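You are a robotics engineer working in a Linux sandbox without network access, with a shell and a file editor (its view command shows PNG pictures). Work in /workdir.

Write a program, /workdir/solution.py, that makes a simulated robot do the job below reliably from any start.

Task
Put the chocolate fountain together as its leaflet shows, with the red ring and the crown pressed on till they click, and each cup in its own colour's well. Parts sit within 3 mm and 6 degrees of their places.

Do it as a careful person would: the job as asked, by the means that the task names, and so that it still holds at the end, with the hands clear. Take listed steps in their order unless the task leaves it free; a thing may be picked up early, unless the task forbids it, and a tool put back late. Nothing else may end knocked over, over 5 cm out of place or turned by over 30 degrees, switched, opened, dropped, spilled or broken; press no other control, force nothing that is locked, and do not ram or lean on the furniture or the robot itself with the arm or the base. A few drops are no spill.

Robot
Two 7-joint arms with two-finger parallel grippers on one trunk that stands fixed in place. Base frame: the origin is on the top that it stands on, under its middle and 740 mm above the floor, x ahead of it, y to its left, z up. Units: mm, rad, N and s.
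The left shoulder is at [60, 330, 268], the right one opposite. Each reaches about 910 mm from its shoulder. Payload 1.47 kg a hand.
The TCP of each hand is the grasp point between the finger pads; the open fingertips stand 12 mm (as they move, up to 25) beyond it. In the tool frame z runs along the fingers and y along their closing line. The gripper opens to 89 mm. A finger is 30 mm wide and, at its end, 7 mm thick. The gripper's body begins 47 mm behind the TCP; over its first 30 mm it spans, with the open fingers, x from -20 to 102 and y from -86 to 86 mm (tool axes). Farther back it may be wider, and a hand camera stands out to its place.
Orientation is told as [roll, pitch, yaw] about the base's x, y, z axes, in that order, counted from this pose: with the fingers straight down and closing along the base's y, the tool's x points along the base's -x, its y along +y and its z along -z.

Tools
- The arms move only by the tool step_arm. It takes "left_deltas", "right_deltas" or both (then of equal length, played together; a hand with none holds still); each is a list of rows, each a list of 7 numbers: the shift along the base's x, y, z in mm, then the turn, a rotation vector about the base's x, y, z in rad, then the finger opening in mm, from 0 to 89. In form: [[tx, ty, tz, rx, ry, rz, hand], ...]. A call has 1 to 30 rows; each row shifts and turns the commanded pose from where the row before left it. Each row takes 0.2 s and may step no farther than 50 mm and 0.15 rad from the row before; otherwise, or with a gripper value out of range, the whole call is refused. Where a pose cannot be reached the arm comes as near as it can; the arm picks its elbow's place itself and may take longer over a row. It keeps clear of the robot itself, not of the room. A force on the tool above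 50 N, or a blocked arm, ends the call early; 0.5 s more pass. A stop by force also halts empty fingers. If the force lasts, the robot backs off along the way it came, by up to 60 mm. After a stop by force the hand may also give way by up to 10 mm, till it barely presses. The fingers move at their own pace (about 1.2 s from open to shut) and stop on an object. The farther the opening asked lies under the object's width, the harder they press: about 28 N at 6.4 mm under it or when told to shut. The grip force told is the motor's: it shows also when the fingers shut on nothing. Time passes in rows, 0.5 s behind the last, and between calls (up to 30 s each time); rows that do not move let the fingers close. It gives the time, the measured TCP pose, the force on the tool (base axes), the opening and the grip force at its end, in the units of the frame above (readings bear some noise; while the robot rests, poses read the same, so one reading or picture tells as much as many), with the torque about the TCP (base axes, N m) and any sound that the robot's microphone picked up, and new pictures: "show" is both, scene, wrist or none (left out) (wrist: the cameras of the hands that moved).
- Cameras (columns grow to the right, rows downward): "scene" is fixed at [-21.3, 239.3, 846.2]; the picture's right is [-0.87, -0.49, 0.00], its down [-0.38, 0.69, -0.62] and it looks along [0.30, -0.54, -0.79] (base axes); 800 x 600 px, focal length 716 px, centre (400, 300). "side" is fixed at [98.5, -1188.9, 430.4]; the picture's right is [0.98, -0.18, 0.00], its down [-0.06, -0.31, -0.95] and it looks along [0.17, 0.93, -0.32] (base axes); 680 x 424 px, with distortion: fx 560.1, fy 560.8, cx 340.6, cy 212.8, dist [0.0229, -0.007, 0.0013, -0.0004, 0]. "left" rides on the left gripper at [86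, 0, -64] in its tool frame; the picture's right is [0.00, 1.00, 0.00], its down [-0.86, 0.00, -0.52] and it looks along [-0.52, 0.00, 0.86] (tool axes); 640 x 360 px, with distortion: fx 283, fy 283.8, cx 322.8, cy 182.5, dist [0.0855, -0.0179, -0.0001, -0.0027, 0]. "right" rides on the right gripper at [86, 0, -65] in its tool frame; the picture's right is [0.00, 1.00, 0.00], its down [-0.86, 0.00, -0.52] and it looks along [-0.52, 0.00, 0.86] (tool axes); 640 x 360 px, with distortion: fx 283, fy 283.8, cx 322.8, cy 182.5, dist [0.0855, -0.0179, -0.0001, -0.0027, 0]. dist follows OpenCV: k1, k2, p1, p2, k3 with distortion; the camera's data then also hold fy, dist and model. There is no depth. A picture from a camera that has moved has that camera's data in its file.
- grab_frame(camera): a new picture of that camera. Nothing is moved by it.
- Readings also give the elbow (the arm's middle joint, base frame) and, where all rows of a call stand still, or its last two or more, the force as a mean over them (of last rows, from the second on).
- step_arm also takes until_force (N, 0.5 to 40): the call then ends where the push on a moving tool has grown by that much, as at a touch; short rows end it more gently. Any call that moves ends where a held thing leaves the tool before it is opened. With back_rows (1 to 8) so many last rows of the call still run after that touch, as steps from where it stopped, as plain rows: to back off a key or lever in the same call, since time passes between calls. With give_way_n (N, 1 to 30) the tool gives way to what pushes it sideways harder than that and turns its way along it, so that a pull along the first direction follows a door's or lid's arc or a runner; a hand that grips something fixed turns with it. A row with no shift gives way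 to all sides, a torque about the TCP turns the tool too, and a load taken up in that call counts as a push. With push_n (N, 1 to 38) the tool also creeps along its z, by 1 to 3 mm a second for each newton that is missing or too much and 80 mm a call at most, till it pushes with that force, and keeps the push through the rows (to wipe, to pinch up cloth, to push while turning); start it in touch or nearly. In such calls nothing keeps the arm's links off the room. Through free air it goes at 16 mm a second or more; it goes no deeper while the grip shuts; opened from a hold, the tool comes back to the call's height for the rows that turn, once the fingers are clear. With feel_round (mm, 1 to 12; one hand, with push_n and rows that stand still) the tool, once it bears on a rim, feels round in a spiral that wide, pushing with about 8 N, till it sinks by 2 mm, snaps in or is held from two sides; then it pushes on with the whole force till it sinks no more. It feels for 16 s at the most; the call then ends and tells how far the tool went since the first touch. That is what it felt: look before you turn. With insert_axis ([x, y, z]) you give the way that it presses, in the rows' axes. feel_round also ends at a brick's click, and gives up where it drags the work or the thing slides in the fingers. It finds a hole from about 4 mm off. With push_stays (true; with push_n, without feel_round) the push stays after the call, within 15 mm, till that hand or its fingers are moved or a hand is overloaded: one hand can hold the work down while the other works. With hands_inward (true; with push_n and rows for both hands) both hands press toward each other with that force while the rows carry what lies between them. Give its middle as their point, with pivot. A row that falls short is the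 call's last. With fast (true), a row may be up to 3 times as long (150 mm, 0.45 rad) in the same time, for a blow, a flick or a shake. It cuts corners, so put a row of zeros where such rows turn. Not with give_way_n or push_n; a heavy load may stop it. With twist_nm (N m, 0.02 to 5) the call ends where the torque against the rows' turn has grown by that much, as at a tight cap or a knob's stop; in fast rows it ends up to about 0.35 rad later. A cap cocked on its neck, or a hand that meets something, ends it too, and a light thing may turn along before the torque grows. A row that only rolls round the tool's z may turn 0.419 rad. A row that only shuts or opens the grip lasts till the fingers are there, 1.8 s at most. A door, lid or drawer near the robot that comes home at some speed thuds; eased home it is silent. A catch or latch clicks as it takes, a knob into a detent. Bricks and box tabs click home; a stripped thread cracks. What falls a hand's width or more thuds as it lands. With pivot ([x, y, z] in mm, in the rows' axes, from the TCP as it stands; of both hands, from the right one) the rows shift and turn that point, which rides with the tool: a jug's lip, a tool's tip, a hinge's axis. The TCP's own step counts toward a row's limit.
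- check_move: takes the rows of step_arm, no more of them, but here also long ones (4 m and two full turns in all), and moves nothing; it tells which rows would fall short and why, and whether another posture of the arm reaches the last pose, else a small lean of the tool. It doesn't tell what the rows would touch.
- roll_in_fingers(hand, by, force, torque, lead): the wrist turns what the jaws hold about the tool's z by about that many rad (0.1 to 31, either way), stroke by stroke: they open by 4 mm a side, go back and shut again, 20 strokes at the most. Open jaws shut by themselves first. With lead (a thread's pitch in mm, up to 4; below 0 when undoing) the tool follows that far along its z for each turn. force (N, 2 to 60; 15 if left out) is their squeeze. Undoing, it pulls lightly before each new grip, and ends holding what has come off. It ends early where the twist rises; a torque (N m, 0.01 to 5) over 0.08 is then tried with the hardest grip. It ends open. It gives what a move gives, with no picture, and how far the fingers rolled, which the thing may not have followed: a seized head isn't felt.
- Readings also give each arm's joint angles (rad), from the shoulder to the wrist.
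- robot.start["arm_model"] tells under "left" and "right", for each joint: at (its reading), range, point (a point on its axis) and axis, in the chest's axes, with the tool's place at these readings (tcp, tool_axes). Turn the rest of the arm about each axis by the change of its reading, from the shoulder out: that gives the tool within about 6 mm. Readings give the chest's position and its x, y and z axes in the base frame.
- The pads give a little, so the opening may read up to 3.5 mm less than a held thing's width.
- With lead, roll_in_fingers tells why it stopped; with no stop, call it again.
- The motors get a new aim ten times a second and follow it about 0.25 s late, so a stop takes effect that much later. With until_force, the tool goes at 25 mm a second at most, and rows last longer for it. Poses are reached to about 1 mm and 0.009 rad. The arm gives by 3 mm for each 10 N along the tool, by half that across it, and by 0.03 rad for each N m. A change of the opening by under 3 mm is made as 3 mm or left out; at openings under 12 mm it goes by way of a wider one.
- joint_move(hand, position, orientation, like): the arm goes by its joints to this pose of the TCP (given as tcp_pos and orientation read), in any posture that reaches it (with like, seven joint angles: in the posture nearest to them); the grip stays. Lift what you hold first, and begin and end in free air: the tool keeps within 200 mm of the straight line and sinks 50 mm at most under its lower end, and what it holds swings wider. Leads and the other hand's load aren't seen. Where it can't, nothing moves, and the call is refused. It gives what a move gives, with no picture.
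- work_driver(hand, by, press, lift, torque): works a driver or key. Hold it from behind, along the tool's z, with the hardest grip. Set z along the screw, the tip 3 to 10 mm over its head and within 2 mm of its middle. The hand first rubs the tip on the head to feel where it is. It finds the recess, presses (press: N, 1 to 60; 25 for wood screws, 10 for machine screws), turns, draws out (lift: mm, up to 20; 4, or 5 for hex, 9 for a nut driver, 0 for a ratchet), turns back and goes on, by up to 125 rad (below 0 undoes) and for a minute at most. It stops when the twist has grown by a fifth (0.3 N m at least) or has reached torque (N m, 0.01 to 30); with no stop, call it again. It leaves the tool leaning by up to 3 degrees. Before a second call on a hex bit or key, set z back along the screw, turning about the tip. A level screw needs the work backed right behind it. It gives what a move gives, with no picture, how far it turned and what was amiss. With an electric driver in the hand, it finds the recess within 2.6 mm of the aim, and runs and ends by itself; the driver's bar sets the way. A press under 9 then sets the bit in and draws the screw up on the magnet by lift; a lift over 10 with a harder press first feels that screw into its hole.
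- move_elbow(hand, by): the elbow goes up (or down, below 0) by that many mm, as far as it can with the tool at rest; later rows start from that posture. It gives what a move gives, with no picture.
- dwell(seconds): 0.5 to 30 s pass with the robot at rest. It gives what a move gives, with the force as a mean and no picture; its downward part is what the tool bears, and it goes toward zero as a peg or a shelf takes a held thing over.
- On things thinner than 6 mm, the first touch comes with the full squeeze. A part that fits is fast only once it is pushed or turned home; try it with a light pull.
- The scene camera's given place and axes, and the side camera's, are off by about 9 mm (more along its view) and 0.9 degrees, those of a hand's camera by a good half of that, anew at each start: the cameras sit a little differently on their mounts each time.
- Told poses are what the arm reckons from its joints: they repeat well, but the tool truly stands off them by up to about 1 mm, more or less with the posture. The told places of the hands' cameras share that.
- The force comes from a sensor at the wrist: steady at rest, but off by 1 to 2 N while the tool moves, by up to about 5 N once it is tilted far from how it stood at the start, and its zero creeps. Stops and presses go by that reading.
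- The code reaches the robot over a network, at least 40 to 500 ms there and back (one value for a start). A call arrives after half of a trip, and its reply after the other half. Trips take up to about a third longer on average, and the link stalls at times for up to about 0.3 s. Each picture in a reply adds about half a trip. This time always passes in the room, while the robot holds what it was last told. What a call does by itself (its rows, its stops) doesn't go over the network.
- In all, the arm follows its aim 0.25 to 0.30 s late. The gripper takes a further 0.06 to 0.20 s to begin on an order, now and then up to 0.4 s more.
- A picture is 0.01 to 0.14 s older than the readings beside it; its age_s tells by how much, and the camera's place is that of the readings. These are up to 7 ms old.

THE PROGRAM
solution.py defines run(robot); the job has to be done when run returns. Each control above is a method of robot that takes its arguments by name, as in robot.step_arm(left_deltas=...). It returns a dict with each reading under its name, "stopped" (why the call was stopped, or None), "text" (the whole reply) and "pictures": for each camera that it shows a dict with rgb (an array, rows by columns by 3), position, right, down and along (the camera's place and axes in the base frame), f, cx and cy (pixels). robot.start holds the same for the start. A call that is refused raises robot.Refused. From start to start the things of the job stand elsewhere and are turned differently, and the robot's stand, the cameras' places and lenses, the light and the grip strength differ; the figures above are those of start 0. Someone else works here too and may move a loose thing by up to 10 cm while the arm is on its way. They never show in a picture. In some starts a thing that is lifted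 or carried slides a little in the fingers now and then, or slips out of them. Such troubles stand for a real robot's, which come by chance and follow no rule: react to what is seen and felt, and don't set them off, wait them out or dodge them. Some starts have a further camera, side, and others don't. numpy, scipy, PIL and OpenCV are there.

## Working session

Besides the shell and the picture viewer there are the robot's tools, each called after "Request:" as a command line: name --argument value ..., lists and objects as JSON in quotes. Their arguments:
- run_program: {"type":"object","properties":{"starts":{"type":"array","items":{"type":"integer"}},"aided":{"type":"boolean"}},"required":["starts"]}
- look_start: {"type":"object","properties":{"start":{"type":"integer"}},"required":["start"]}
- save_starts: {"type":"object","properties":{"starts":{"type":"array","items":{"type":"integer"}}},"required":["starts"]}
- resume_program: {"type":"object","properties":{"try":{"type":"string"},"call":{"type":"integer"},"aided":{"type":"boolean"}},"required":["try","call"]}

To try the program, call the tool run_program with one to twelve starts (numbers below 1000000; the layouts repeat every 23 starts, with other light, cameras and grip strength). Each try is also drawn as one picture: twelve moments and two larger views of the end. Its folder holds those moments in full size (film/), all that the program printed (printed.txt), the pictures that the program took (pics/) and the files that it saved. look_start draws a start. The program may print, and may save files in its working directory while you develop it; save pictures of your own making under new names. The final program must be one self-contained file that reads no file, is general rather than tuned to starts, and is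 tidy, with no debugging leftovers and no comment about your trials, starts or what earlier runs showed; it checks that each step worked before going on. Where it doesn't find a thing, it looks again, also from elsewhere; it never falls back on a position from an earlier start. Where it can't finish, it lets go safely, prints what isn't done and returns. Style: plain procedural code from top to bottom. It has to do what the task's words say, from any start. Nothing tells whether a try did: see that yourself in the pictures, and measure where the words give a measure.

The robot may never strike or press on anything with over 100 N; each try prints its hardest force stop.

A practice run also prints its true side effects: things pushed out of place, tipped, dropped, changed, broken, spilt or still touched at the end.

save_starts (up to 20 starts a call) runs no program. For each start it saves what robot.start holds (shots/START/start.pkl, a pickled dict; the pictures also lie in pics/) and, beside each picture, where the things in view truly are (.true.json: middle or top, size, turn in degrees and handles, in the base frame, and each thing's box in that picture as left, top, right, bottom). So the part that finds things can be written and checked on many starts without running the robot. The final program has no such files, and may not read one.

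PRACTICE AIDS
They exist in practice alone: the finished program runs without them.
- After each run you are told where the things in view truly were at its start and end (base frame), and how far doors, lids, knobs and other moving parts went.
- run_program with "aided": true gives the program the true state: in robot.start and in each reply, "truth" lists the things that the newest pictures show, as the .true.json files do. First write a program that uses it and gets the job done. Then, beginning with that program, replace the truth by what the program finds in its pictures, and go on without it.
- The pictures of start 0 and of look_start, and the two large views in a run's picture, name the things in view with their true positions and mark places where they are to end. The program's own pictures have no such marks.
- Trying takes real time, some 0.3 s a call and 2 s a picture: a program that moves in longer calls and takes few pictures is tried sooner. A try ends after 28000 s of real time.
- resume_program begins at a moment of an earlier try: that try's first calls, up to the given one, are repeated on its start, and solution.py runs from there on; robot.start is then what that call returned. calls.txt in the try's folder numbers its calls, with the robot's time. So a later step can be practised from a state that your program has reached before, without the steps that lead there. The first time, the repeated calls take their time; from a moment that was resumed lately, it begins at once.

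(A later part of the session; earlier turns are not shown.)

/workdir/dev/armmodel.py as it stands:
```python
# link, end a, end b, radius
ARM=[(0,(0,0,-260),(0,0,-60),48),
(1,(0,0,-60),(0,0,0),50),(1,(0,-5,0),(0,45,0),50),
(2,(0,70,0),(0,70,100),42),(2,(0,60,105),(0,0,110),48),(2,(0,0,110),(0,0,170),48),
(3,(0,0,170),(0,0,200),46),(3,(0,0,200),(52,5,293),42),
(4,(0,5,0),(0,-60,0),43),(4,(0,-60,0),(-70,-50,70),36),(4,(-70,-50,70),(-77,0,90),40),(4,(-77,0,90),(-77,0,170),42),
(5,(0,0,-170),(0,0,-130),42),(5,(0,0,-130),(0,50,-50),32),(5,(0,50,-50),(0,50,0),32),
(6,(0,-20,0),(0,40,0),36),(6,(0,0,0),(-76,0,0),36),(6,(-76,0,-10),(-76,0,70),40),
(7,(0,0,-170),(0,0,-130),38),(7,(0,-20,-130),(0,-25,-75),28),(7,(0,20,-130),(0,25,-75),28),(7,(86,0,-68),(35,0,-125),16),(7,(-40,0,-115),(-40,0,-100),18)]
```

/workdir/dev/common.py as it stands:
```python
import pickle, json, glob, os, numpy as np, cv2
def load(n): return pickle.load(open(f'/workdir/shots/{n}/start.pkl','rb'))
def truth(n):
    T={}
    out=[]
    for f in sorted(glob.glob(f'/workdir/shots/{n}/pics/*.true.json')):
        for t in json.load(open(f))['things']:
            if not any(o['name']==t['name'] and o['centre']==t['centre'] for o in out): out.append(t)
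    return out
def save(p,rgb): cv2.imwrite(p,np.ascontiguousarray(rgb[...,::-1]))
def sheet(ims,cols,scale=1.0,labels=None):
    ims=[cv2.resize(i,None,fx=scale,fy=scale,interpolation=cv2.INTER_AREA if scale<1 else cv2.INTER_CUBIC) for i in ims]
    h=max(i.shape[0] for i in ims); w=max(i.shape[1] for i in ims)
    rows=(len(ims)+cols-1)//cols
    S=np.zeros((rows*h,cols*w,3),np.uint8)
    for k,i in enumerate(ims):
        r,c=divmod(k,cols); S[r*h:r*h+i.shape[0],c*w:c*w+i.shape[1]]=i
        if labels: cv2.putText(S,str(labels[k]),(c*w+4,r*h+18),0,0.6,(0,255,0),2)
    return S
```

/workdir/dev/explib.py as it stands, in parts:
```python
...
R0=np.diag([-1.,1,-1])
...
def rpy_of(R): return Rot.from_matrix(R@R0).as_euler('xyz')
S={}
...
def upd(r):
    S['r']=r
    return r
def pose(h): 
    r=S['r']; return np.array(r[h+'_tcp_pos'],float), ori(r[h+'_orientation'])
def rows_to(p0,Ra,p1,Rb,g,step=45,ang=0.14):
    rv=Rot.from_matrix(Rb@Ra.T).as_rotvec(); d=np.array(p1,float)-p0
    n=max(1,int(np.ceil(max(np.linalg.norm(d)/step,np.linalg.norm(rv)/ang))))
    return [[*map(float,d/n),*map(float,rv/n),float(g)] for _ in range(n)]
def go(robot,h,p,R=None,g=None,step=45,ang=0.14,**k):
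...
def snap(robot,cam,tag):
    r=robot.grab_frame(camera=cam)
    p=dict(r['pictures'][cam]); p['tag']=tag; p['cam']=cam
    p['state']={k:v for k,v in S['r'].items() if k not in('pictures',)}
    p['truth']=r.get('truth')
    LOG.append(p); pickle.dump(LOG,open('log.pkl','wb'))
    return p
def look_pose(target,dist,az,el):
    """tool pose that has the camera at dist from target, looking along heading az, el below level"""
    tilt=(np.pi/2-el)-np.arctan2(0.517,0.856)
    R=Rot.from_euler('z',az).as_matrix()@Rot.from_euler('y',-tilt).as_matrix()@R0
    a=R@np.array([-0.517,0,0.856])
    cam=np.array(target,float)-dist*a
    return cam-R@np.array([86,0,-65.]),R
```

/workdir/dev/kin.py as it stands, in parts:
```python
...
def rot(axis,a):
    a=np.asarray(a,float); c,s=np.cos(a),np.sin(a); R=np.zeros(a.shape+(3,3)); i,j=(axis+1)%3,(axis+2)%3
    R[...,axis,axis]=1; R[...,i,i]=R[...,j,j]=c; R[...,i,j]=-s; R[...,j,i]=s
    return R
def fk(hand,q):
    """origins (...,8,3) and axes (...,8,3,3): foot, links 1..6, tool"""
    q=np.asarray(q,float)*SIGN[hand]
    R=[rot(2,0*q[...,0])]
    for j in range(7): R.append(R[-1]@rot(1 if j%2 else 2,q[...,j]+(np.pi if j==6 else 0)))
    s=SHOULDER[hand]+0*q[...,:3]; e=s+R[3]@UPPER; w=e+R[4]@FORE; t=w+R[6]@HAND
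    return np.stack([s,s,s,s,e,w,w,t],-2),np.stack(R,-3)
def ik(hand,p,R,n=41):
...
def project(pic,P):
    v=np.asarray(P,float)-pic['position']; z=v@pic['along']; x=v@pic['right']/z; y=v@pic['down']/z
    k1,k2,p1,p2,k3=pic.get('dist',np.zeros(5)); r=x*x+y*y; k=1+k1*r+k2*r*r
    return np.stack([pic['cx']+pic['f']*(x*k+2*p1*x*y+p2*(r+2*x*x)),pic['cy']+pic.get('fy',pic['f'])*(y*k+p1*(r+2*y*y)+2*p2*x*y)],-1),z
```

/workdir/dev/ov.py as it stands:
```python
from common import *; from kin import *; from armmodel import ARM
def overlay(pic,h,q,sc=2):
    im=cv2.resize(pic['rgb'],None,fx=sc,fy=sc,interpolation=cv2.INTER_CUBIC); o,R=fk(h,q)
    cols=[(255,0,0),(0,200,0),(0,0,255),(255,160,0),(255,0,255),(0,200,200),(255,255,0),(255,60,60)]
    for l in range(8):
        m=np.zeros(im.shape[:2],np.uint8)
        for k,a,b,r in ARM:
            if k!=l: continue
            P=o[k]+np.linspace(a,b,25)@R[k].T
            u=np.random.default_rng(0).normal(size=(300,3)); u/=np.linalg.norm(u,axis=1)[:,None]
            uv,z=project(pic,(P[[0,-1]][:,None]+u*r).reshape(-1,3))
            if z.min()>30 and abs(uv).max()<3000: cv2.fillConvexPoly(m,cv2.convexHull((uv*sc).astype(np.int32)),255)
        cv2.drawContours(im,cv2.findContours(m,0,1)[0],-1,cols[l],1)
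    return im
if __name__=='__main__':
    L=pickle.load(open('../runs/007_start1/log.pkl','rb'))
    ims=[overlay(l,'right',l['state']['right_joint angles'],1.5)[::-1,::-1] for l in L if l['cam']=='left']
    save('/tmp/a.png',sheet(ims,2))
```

View /tmp/a.png

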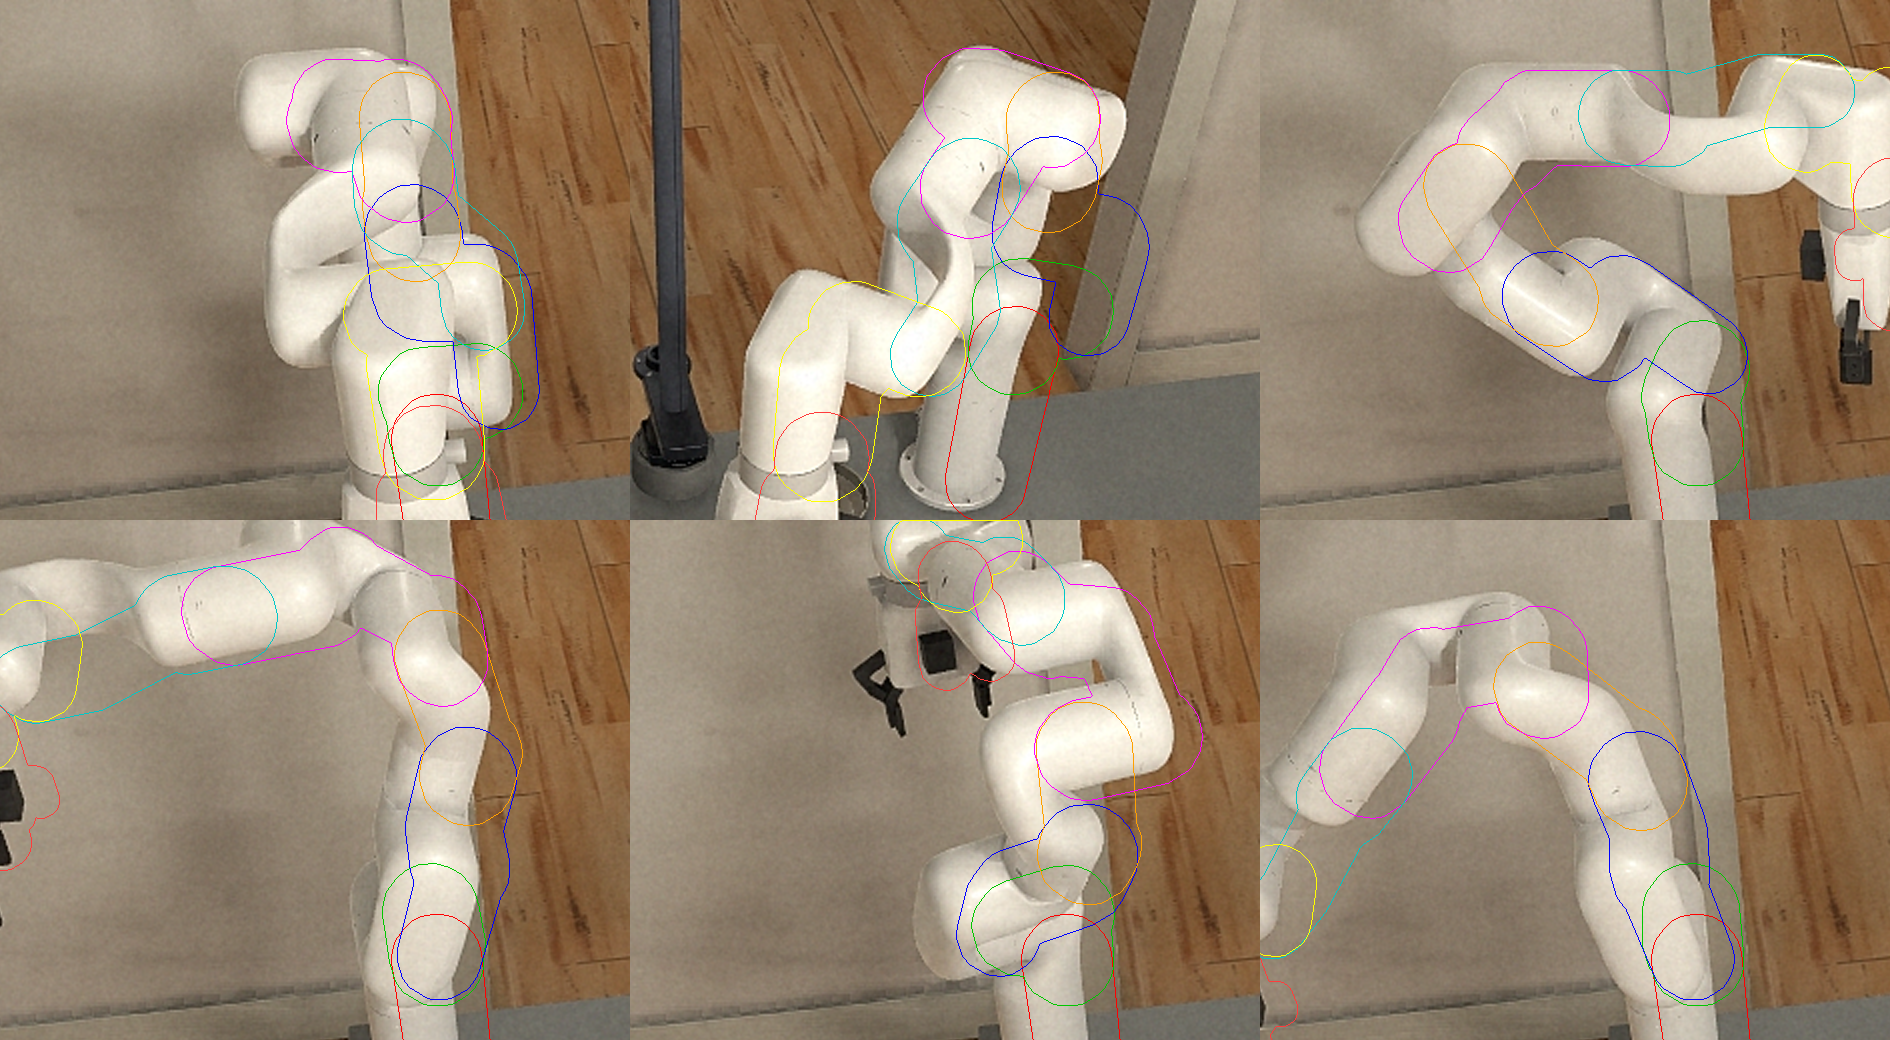

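```bash
cd /workdir/dev; cat > rect.py <<'E'
from common import *; from kin import *; from explib import ori
def rect(pic,o,u,v,ur,vr,s=3,grid=10,gain=1.0):
    U,V=np.meshgrid(np.arange(ur[0],ur[1],1/s),np.arange(vr[0],vr[1],1/s))
    uv,z=project(pic,o+U[...,None]*u+V[...,None]*v)
    im=cv2.remap(pic['rgb'],uv[...,0].astype('f4'),uv[...,1].astype('f4'),cv2.INTER_CUBIC)
    im=(255*(im/255.)**(1/gain)).astype(np.uint8)
    for a in range(int(np.ceil(ur[0]/grid))*grid,int(ur[1]),grid):
        for b in range(int(np.ceil(vr[0]/grid))*grid,int(vr[1]),grid):
            cv2.circle(im,(int((a-ur[0])*s),int((b-vr[0])*s)),2 if a==0 or b==0 else 1,(255,0,0) if a%50==0 or b%50==0 else (0,255,0),-1)
    return im
if __name__=='__main__':
    L={l['tag']:l for l in pickle.load(open('../runs/005_start0/log.pkl','rb'))}
    ims=[]
    for t,ax,rg in (('grip_side_0',0,(-70,115)),('grip_front_open',1,(-95,95)),('grip_front_50',1,(-95,95))):
        l=L[t]; R=ori(l['state']['right_orientation']); p=np.array(l['state']['right_tcp_pos'])
        ims.append(rect(l,p,R[:,ax],R[:,2],rg,(-190,40),3.3,gain=1.6))
    save('/tmp/a.png',np.hstack(ims))
E
python3 rect.py
```

```text
(no output)
```

View /tmp/a.png

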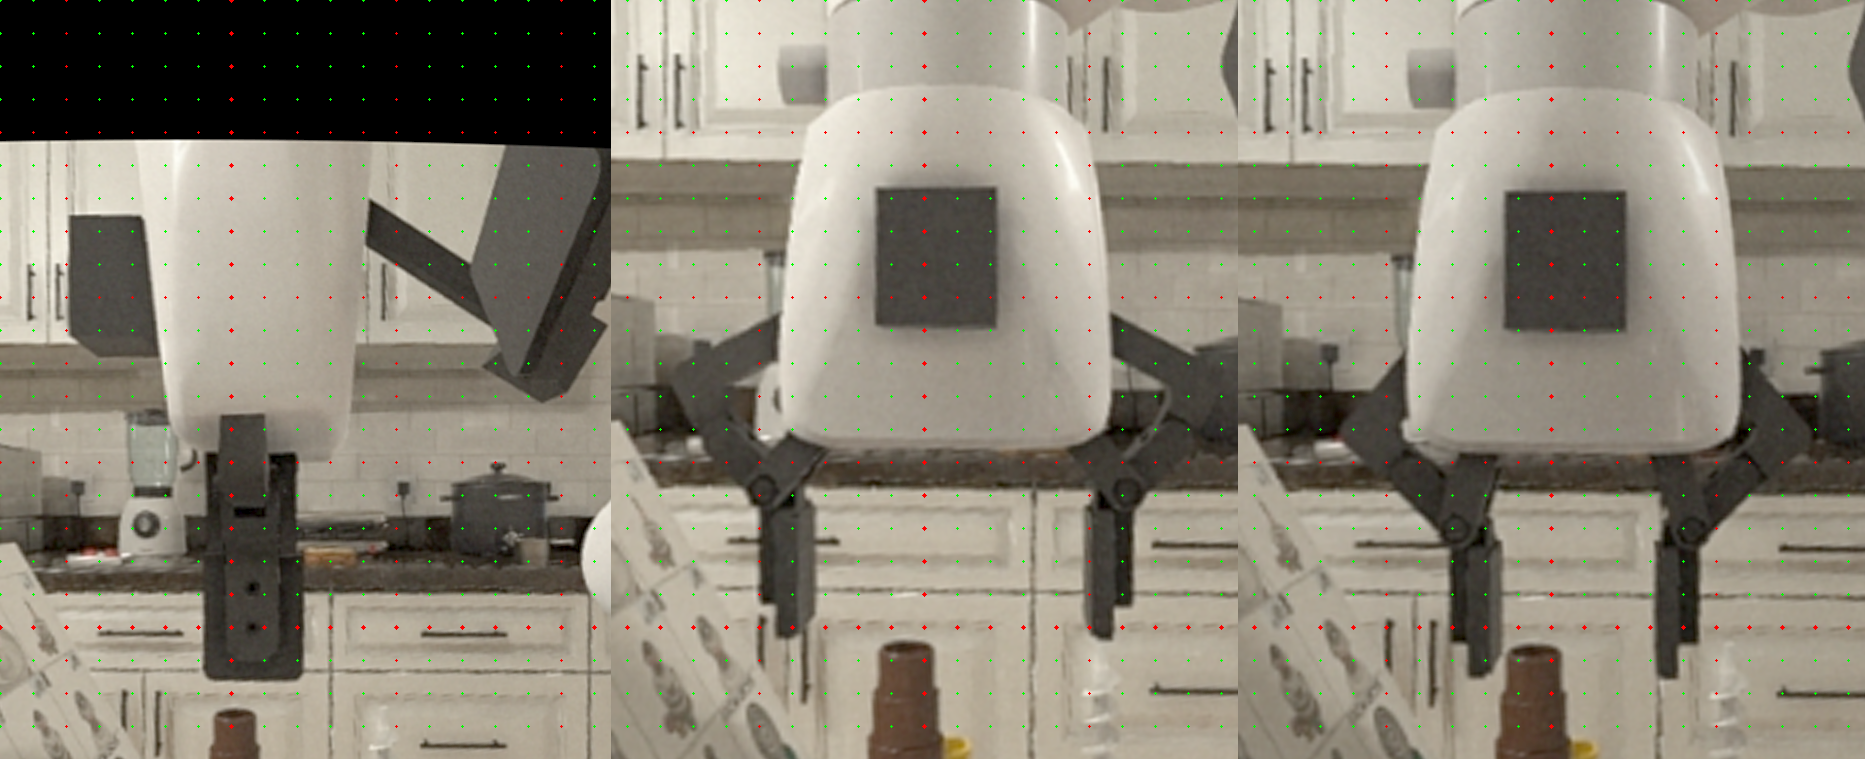

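```bash
cd /workdir/dev
python3 -c "
from rect import *
L={l['tag']:l for l in pickle.load(open('../runs/005_start0/log.pkl','rb'))}
def f(t,z,ur,vr,s):
    l=L[t]; p=np.array(l['state']['right_tcp_pos']); print(t,p,[x['centre'] for x in l['truth'] if t[:4] in x['name']])
    return rect(l,p-[5,0,z-9],np.array([1,0,0.]),np.array([0,0,-1.]),ur,vr,s,gain=1.5,grid=5)
a=f('auger_side',112,(-25,25),(-110,10),7); b=f('tower_side',130,(-35,35),(-110,10),7)
c=np.vstack([f(t,z,(-50,50),(-30,10),7) for t,z in (('crown_side',36),('small_side',41),('medium_side',41))])
save('/tmp/a.png',np.hstack([a,b,c]))
"
```

```text
auger_side [369.6 -20.3 341.4] [[369.0, -27.0, 293.0]]
tower_side [370.8 -19.5 351.8] [[370.0, -19.0, 290.0]]
crown_side [370.6 -20.5 313.6] [[370.0, -20.0, 290.0]]
small_side [370.9 -19.3 316.3] [[371.0, -19.0, 289.0]]
medium_side [370.1 -20.3 316.7] [[370.0, -20.0, 289.0]]
```

View /tmp/a.png

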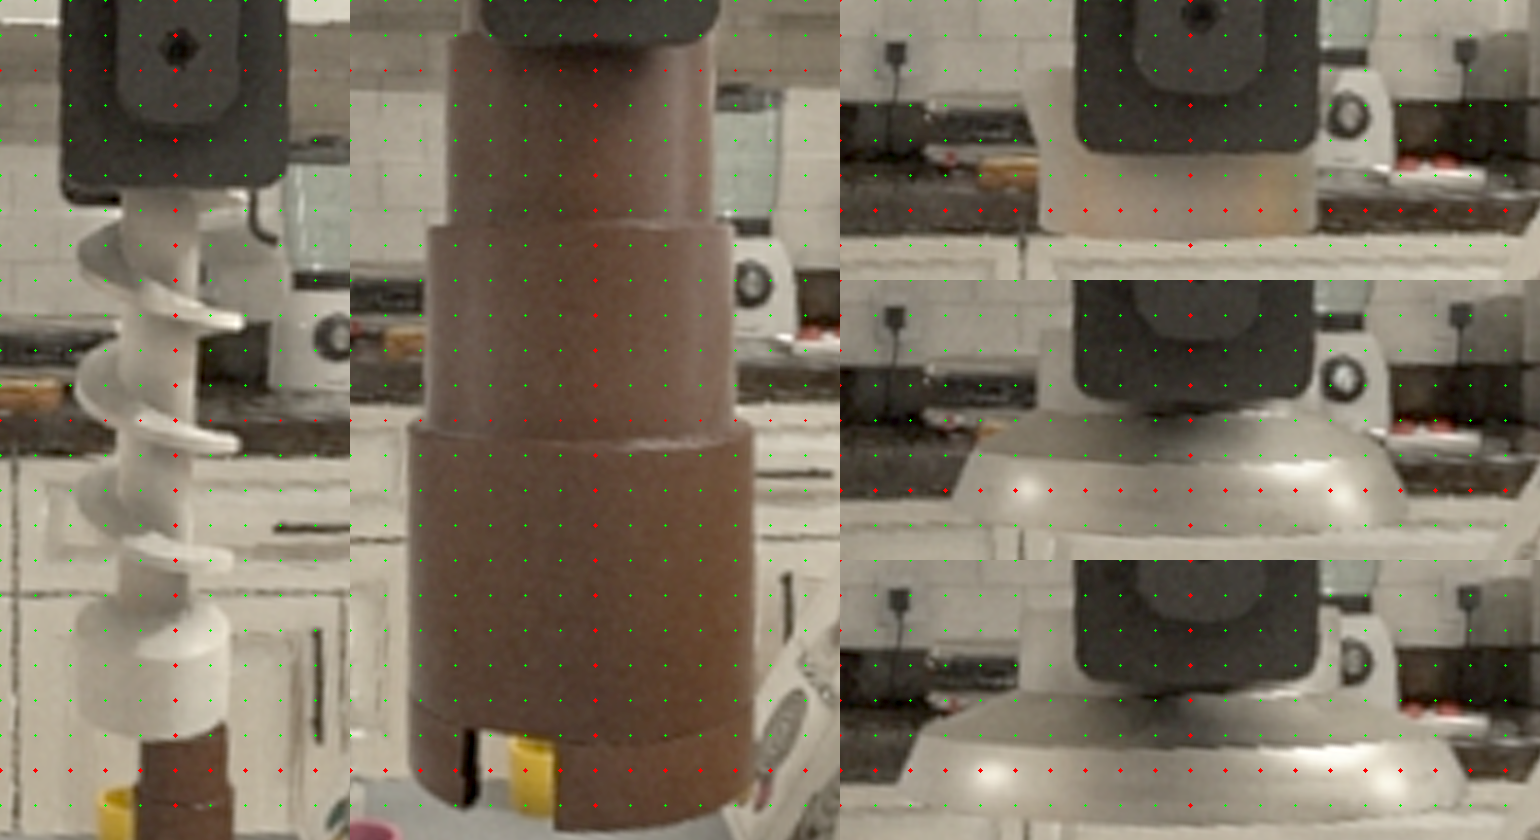

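```bash
cd /workdir/dev; cat > armmodel.py <<'E'
import numpy as np
from kin import *
# link, end a, end b, radius
ARM=[(0,(0,0,-260),(0,0,-110),48),
(1,(0,0,-110),(0,0,0),50),(1,(0,-5,0),(0,30,0),50),
(2,(0,70,0),(0,70,100),42),(2,(0,60,105),(0,0,110),48),(2,(0,0,110),(0,0,170),48),
(3,(0,0,170),(0,0,200),46),(3,(0,0,200),(52,5,293),42),
(4,(0,5,0),(0,-70,0),43),(4,(0,-70,0),(-70,-55,70),32),(4,(-70,-50,70),(-77,0,90),40),(4,(-77,0,90),(-77,0,170),42),
(5,(0,0,-170),(0,0,-140),42),(5,(0,0,-140),(0,-60,-70),30),(5,(0,-60,-70),(0,-60,0),30),
(6,(0,-50,0),(0,10,0),36),(6,(0,0,0),(-76,0,0),36),(6,(-76,0,-10),(-76,0,70),40),
(7,(0,0,-170),(0,0,-130),38),(7,(0,-20,-130),(0,-25,-75),28),(7,(0,20,-130),(0,25,-75),28),(7,(90,0,-76),(35,0,-120),18),(7,(-38,0,-105),(-38,0,-85),20),
(7,(0,65,-55),(0,35,10),14),(7,(0,-65,-55),(0,-35,10),14)]
def spheres(A=ARM):
    L=[];P=[];Rr=[]
    for l,a,b,r in A:
        n=int(np.linalg.norm(np.subtract(a,b))/25)+2
        for p in np.linspace(a,b,n): L.append(l);P.append(p);Rr.append(r)
    return np.array(L),np.array(P),np.array(Rr,float)
L,P,RR=spheres()
PAIR=(L[:,None]<=2)&(L[None]>=5)|(L[:,None]<=1)&(L[None]==4)|(L[:,None]==3)&(L[None]>=6)|(L[:,None]==4)&(L[None]==7)
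I,J=np.nonzero(PAIR)
def balls(h,q):
    o,R=fk(h,q); m=np.where(L[:,None]<7,[1,-1 if h=='left' else 1,1],1)
    return o[...,L,:]+np.einsum('...kij,kj->...ki',R[...,L,:,:],P*m)
def selfgap(h,q):
    c=balls(h,q); return (np.linalg.norm(c[...,I,:]-c[...,J,:],axis=-1)-RR[I]-RR[J]).min(-1)
E
cat > ../solution.py <<'E'
import sys; sys.path.insert(0,'/workdir/dev')
from explib import *
from kin import *
from armmodel import *
def run(robot):
    upd(robot.start); rng=np.random.default_rng(int(robot.start['right_tcp_pos'][2]*10)); D=[]
    go(robot,'right',[350,-450,330])
    upd(robot.joint_move(hand='right',position=[250,-600,300],orientation=[0,0,2.2],like=[-1,-0.6,0,2.3,0,1.4,0]))
    t0=time.time(); h='right'
    def move(p,R,step,ang):
        p0,Ra=pose(h); rows=rows_to(p0,Ra,p,R,S[h],step,ang)[:30]
        return upd(robot.step_arm(right_deltas=rows))
    S[h]=50
    while time.time()-t0<1100:
        az=rng.uniform(-2.0,-1.5); u=np.array([np.cos(az),np.sin(az),0]); z=rng.choice([30,45,60,100,130,200,300])
        yaw=rng.uniform(-np.pi,np.pi); lean=rng.uniform(-0.4,1.0)*rng.choice([0.2,1,1])
        R=rot(2,yaw)@rot(1,lean)@R0
        if R[:,2]@u>0.2: continue
        p=np.array([60,-330,z])+u*rng.uniform(220,290)
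        Q=ik(h,p,R)
        if not len(Q): continue
        Q=Q[(selfgap(h,Q)>25)&(abs(Q[:,0]-az)<1.6)&(balls(h,Q)[:,L>1,2].min(1)>15)&(balls(h,Q)[...,1].max(1)<-40)]
        if not len(Q): continue
        q=Q[rng.integers(len(Q))]
        try:
            cur,_=pose(h)
            r=upd(robot.joint_move(hand=h,position=p.tolist(),orientation=rpy_of(R).tolist(),like=q.tolist()))
        except robot.Refused as e:
            try: upd(robot.joint_move(hand='right',position=[60,-680,250],orientation=[0,0,1.57],like=[-1.57,-0.6,0,2.3,0,1.4,0]))
            except robot.Refused: pass
            continue
        D.append(dict(kind='jm',q=r[h+'_joint angles'],like=q,stop=r['stopped'],w=r[h+'_gripper_width']))
        for k in range(4):
            tgt=np.array([60,-330,z])+u*60
            q0=S['r'][h+'_joint angles']
            r=move(tgt,R,10,0.05)
            D.append(dict(kind='in',q0=q0,q=r[h+'_joint angles'],stop=r['stopped'],w=r[h+'_gripper_width'],text=r['text'],F=r[h+'_force']))
            yaw+=rng.normal()*0.35; lean=np.clip(lean+rng.normal()*0.2,-0.4,1.0); R=rot(2,yaw)@rot(1,lean)@R0
            r=move(pose(h)[0]+u*60,R,25,0.14)
            if r['stopped']: break
        pickle.dump(D,open('self.pkl','wb'))
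    print(len(D))
E
```

```text
(no output)
```

Request:
run_program --starts '[15]' --aided true

```text
start 15: the program ran to its end; ended at 1154 s after 503 calls; force stops 0; side effects: pressed on the robot itself with the arm or base; picture: runs/008_start15/film.png
truly, at the start (base frame, mm): fountain base middle [241.0, -65.0, 44.0], turned 1.0 degrees; fountain bowl middle [188.0, 118.0, 14.0], turned -95.0 degrees; fountain auger middle [418.0, -247.0, 61.0], turned -93.0 degrees; fountain tower middle [444.0, -325.0, 68.0], turned -117.0 degrees; large fountain tier middle [210.0, -252.0, 14.0], turned -63.0 degrees; medium fountain tier middle [457.0, 116.0, 14.0], turned -114.0 degrees; small fountain tier middle [444.0, -21.0, 14.0], turned -87.0 degrees; topping cup middle [196.0, -358.0, 17.0], turned 89.0 degrees; topping cup middle [378.0, -108.0, 17.0], turned 162.0 degrees; topping cup middle [359.0, -242.0, 17.0], turned -148.0 degrees; sealing ring middle [317.0, 145.0, 5.0], turned -123.0 degrees; fountain crown middle [449.0, -169.0, 12.0], turned 4.0 degrees; fountain leaflet middle [630.0, -171.0, 133.0], turned -92.0 degrees; salad oil bottle middle [770.0, 230.0, 259.0], turned 170.0 degrees; lid middle [770.0, 230.0, 354.0], turned 170.0 degrees; feeder flower middle [406.0, 312.0, 5.0], turned -39.0 degrees
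truly, at the end (base frame, mm): fountain base middle [241.0, -65.0, 44.0], turned 1.0 degrees; fountain bowl middle [188.0, 118.0, 14.0], turned -95.0 degrees; fountain auger middle [418.0, -247.0, 61.0], turned -93.0 degrees; fountain tower middle [444.0, -325.0, 68.0], turned -117.0 degrees; large fountain tier middle [210.0, -252.0, 14.0], turned -63.0 degrees; medium fountain tier middle [457.0, 116.0, 14.0], turned -114.0 degrees; small fountain tier middle [444.0, -21.0, 14.0], turned -87.0 degrees; topping cup middle [196.0, -358.0, 17.0], turned 89.0 degrees; topping cup middle [378.0, -108.0, 17.0], turned 162.0 degrees; topping cup middle [359.0, -242.0, 17.0], turned -148.0 degrees; sealing ring middle [317.0, 145.0, 5.0], turned -123.0 degrees; fountain crown middle [449.0, -169.0, 12.0], turned 4.0 degrees; fountain leaflet middle [630.0, -171.0, 133.0], turned -92.0 degrees; salad oil bottle middle [770.0, 230.0, 259.0], turned 170.0 degrees; lid middle [770.0, 230.0, 354.0], turned 170.0 degrees; feeder flower middle [406.0, 312.0, 5.0], turned -39.0 degrees
go right [ 350 -450  330] err [-0.2  0.  -0.5] 0.004 t 1.0 q [-1.091, -0.67, 0.492, 2.255, 0.3, 1.497, 2.428] F [-0.4, 0.1, -0.4] w 88.8 0.0
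275
```

```bash
cd /workdir/dev; python3 -c "
from common import *; from armmodel import *
import collections,re
D=pickle.load(open('../runs/008_start15/self.pkl','rb'))
print(collections.Counter([re.sub(r'[\d.]+','N',str(d['stop'])) for d in D]))
ex=[l for d in D if d['kind']=='in' for l in d['text'].split('\n') if not l.startswith(('left','right_','clock','chest','right joints'))]
print(collections.Counter([re.sub(r'[\d.]+','N',l) for l in ex]))
out=[]
for d in D:
    q=np.array(d['q']); c=balls('right',q); g=np.linalg.norm(c[I]-c[J],axis=-1)-RR[I]-RR[J]; k=g.argmin()
    lim=np.minimum(q-LO,HI-q).min()
    if d['kind']=='in': out.append((int(L[I[k]]),int(L[J[k]]),round(g[k]),lim<0.02,round(np.linalg.norm(d['F']))))
by=collections.defaultdict(list)
for a,b,g,lim,F in out: by[(a,b,bool(lim))].append(g if F<5 else g+0.5)
for k in sorted(by): print(k,sorted(by[k]))
print([round(float(abs(np.array(d['q'])-d['like']).max()),2) for d in D if d['kind']=='jm'])
"
```

```text
Counter({'None': 274, "stopped in row N (right hand): the arm was blocked (upper arm on the robot's body); the commanded pose is now the measured one": 1})
Counter({"right hand out of reach, approached as far as the arm can: row N (row N: the arm would meet the robot's body; short by N mm and N rad)": 172, 'hardest press of base, trunk or arm so far: N N': 64, 'stops so far: N': 64, 'right hand out of reach, approached as far as the arm can: row N (row N: joint N, N at its end (N is at the shoulder); short by N mm and N rad)': 28, 'right hand out of reach, approached as far as the arm can: row N (row N: joint N at its end (N is at the shoulder); short by N mm and N rad)': 18, 'right hand out of reach, approached as far as the arm can: row N (row N: joint N, N, N at its end (N is at the shoulder); short by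 N mm and N rad)': 1, 'the right upper arm leant on something, up to N N': 1, "stopped in row N (right hand): the arm was blocked (upper arm on the robot's body); the commanded pose is now the measured one": 1})
(0, 7, False) [9, 10, 10, 10, 10, 13, 13, 14, 14, 14, 14, 14, 14, 17, 17, 17, 17, 18, 18, 18, 18, 18, 18, 19, 19, 19, 19, 19, 19, 19, 20, 20, 20, 20, 20, 20, 20, 20, 20, 20, 20, 21, 21, 21, 21, 23, 23, 24, 25, 25, 26, 27, 28, 30, 32, 34]
(0, 7, True) [15, 18, 18, 19, 20, 20, 23, 29, 29, 30, 31, 33, 35, 70, 83, 97]
(1, 5, False) [25, 28]
(1, 5, True) [21]
(1, 6, False) [18, 19, 20, 22, 22, 22, 22, 25]
(1, 6, True) [32, 32, 33, 33, 33, 33, 33, 33, 33, 33, 34, 34, 34, 34, 34, 34, 34, 34, 35, 36, 36, 37]
(1, 7, False) [4, 5, 5, 6, 6, 6, 8, 8, 8, 9, 9, 10, 10, 10, 10, 10, 11, 11, 11, 11, 11, 12, 12, 13, 13, 14, 14, 14, 14, 14, 15, 15, 15, 15, 15, 16, 16, 16, 16, 16, 16, 16, 16, 16, 17, 17, 17, 17, 17, 18, 18, 18, 18, 18, 18, 19, 19, 19, 19, 20, 20, 20, 20, 21, 21, 22, 22, 22, 23, 23, 23, 23, 24, 25, 28]
(1, 7, True) [8, 10, 10, 14, 15, 15, 18, 18, 18, 20, 20, 22, 23, 26, 27, 27, 28, 31, 32]
(2, 5, False) [26, 27]
(2, 5, True) [36, 36, 37, 38]
(2, 6, True) [26, 26, 29, 30, 31, 40, 40, 49, 55, 61]
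(2, 7, False) [25, 26, 28]
(2, 7, True) [25, 28]
[0.03, 0.14, 0.05, 0.06, 0.06, 0.04, 0.12, 0.03, 0.04, 2.79, 0.02, 0.02, 0.02, 0.02, 0.04, 0.06, 0.02, 0.01, 1.75, 0.08, 0.03, 0.03, 0.08, 0.03, 0.06, 0.04, 0.06, 1.36, 0.0, 0.06, 0.03, 0.0, 0.09, 0.01, 0.11, 0.01, 0.01, 0.04, 0.01, 0.03, 0.01, 0.02, 0.1, 0.07, 0.09, 0.02, 0.08, 0.01, 0.06, 0.01, 0.03, 0.06, 0.01, 0.05, 0.02]
```

```bash
cd /workdir/dev
python3 -c "
from common import *; from armmodel import *; from explib import *
D=pickle.load(open('../runs/008_start15/self.pkl','rb'))
print([d['q'] for d in D if d['stop']], sorted(round(d['q'][1],2) for d in D)[:12],sorted(round(d['q'][1],2) for d in D)[-12:])
d=np.radians
V=[((110,-500),90,60,420),((340,-540),60,80,380),((430,-330),-90,80,380),((230,-330),180,62,400),((420,-20),-50,80,380),((170,0),170,75,390),((330,-170),100,65,330)]
prev=np.array([-1,-0.5,0.3,2.2,0.1,1.4,2.2])
X,Y=np.meshgrid(np.arange(0,620,40),np.arange(-700,220,40)); cov=np.zeros(X.shape,int)
for t,az,el,dist in V:
    p,R=look_pose([*t,0],dist,d(az),d(el)); Q=ik('right',p,R,121)
    cost=abs(Q[:,2])+abs(Q[:,4])*0.3+np.maximum(0,40-selfgap('right',Q))
    q=Q[cost.argmin()]; print(t,p.round(),q.round(2),selfgap('right',q).round())
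    pic=dict(position=p+R@[86,0,-65],right=R[:,1],down=R@[-.856,0,-.517],along=R@[-.517,0,.856],f=283,cx=322,cy=182)
    uv,z=project(pic,np.stack([X,Y,0*X],-1)); u,v=uv[...,0],uv[...,1]
    cov+=(u>25)&(u<615)&(v>25)&(v<335)&~((v>235)&(abs(abs(u-322)-150)<70))
print(cov.T[::-1,::-1])
"
```

```text
[[-1.187, -1.381, -0.841, 3.163, -0.949, 1.271, 1.021]] [-2.02, -2.02, -2.02, -2.02, -2.02, -2.02, -2.02, -2.02, -2.02, -2.02, -2.02, -2.02] [1.44, 1.45, 1.49, 1.53, 1.56, 1.57, 1.71, 1.71, 1.9, 1.94, 1.98, 1.99]
(110, -500) [ 110. -625.  297.] [-1.45 -0.64  0.04  2.41  0.02  1.35  0.15] 140.0
(340, -540) [ 335. -548.  283.] [-0.45 -0.43  0.01  2.33 -0.38  1.29  1.77] 148.0
(430, -330) [ 430. -321.  283.] [-0.17 -0.33 -0.02  2.24  0.37  1.32 -1.87] 158.0
(230, -330) [ 335. -330.  284.] [-0.   -0.76  0.    2.53  0.    1.32  0.  ] 127.0
(420, -20) [414. -13. 283.] [ 0.17  0.01  0.4   1.9   0.37  1.3  -1.82] 189.0
(170, 0) [206.  -6. 290.] [ 1.29 -0.45  0.03  2.32 -0.28  1.26  1.57] 149.0
(330, -170) [ 341. -230.  225.] [ 0.44 -0.58 -0.02  2.57 -0.12  1.18  1.87] 122.0
[[1 1 1 1 0 1 2 2 4 3 3 3 2 2 2 0 0 0 0 0 1 1 1]
 [1 1 1 1 1 1 2 2 3 3 3 3 2 2 2 1 1 0 0 0 1 1 1]
 [1 1 1 1 1 1 1 2 3 3 3 2 2 2 3 3 2 2 2 1 1 1 1]
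 [1 1 1 1 1 1 1 2 3 3 3 3 2 1 2 3 3 3 3 2 2 1 1]
 [1 1 1 1 1 1 1 2 3 3 3 2 2 2 2 3 3 3 3 2 2 2 2]
 [1 1 2 2 2 3 3 3 4 3 3 3 3 3 3 4 4 4 4 3 3 3 2]
 [2 2 3 3 4 4 3 3 4 3 3 3 4 3 3 4 4 4 4 3 3 3 2]
 [1 2 2 3 4 4 4 4 5 5 4 4 3 2 3 4 4 4 4 3 3 3 3]
 [1 1 2 4 4 4 4 4 5 5 5 4 4 4 4 4 3 3 3 3 3 3 3]
 [1 1 1 4 4 4 4 4 6 6 6 6 6 6 5 4 4 3 3 3 3 3 3]
 [1 1 2 3 4 4 4 3 6 6 6 6 6 6 6 4 3 3 3 3 3 3 2]
 [1 1 2 2 2 3 3 3 6 7 6 6 6 6 5 3 3 3 3 3 3 3 2]
 [0 2 2 2 1 2 2 2 5 6 7 7 6 6 5 4 2 2 2 2 2 1 2]
 [0 1 2 2 1 1 2 2 6 6 6 6 6 6 5 4 4 3 3 2 1 1 2]
 [1 2 2 2 1 1 1 1 2 2 3 4 5 5 5 4 4 3 3 2 1 1 1]
 [1 2 2 1 1 1 1 1 2 2 3 2 2 3 4 3 3 2 3 1 1 1 1]]
```

```bash
cd /workdir; cat > solution.py <<'E'
import sys; sys.path.insert(0,'/workdir/dev')
from explib import *
from kin import *
from armmodel import *
def run(robot):
    upd(robot.start); d=np.radians
    p,_=pose('left')
    upd(robot.step_arm(left_deltas=rows_to(p,R0,[300,430,380],R0,89)))
    V=[((370,-560),60,80,390),((120,-530),90,62,420),((230,-330),180,62,410),((450,-400),-90,80,390),((460,0),-50,80,390),((200,40),170,75,400),((400,-150),100,68,380)]
    for t,az,el,dist in V:
        p,R=look_pose([*t,0],dist,d(az),d(el)); Q=ik('right',p,R,121)
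        q=Q[(abs(Q[:,2])+abs(Q[:,4])*0.3+np.maximum(0,40-selfgap('right',Q))).argmin()]
        try: upd(robot.joint_move(hand='right',position=p.tolist(),orientation=rpy_of(R).tolist(),like=q.tolist()))
        except robot.Refused as e: print(e)
        snap(robot,'right','survey')
E
```

```text
(no output)
```

Request:
run_program --starts '[100]' --aided true

```text
start 100: the program ran to its end; ended at 26 s after 15 calls; force stops 0; side effects: none; picture: runs/009_start100/film.png
truly, at the start (base frame, mm): fountain base middle [235.0, -316.0, 44.0], turned -92.0 degrees; fountain bowl middle [191.0, -45.0, 14.0], turned -177.0 degrees; fountain auger middle [395.0, -586.0, 61.0], turned -97.0 degrees; fountain tower middle [317.0, -531.0, 68.0], turned -5.0 degrees; large fountain tier middle [64.0, -532.0, 14.0], turned -169.0 degrees; medium fountain tier middle [366.0, -158.0, 14.0], turned -73.0 degrees; small fountain tier middle [416.0, -273.0, 14.0], turned -92.0 degrees; topping cup middle [201.0, -528.0, 17.0], turned -35.0 degrees; topping cup middle [420.0, -509.0, 17.0], turned 52.0 degrees; topping cup middle [318.0, -458.0, 17.0], turned -84.0 degrees; sealing ring middle [231.0, -170.0, 5.0], turned -175.0 degrees; fountain crown middle [373.0, -360.0, 12.0], turned -99.0 degrees; lid middle [720.0, -20.0, 354.0], turned 170.0 degrees; salad oil bottle middle [720.0, -20.0, 259.0], turned 170.0 degrees; spinner crank middle [714.0, -200.0, 288.0], turned to 0.0 degrees (shut 0.0, open 360.0); bee guard middle [412.0, 70.0, 7.0], turned -90.0 degrees
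truly, at the end (base frame, mm): fountain base middle [235.0, -316.0, 44.0], turned -92.0 degrees; fountain bowl middle [191.0, -45.0, 14.0], turned -177.0 degrees; fountain auger middle [395.0, -586.0, 61.0], turned -97.0 degrees; fountain tower middle [317.0, -531.0, 68.0], turned -5.0 degrees; large fountain tier middle [64.0, -532.0, 14.0], turned -169.0 degrees; medium fountain tier middle [366.0, -158.0, 14.0], turned -73.0 degrees; small fountain tier middle [416.0, -273.0, 14.0], turned -92.0 degrees; topping cup middle [201.0, -528.0, 17.0], turned -35.0 degrees; topping cup middle [420.0, -509.0, 17.0], turned 52.0 degrees; topping cup middle [318.0, -458.0, 17.0], turned -84.0 degrees; sealing ring middle [231.0, -170.0, 5.0], turned -175.0 degrees; fountain crown middle [373.0, -360.0, 12.0], turned -99.0 degrees; spinner crank middle [714.0, -200.0, 288.0], turned to 0.0 degrees (shut 0.0, open 360.0); fountain leaflet middle [584.0, -430.0, 133.0], turned -90.0 degrees; salad oil bottle middle [720.0, -20.0, 259.0], turned 170.0 degrees; lid middle [720.0, -20.0, 354.0], turned 170.0 degrees
truly, parts that move: spinner crank turns from 0 (shut) to 360 (open) degrees: 0 at the start, 0 to 0 on the way, 0 at the end
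```

```bash
cd /workdir/dev; python3 -c "
from common import *
L=pickle.load(open('../runs/009_start100/log.pkl','rb'))
save('/tmp/a.png',sheet([l['rgb'] for l in L],3)); print([l['age_s'] for l in L])
"
```

```text
[0.039, 0.02, 0.029, 0.016, 0.024, 0.044, 0.045]
```

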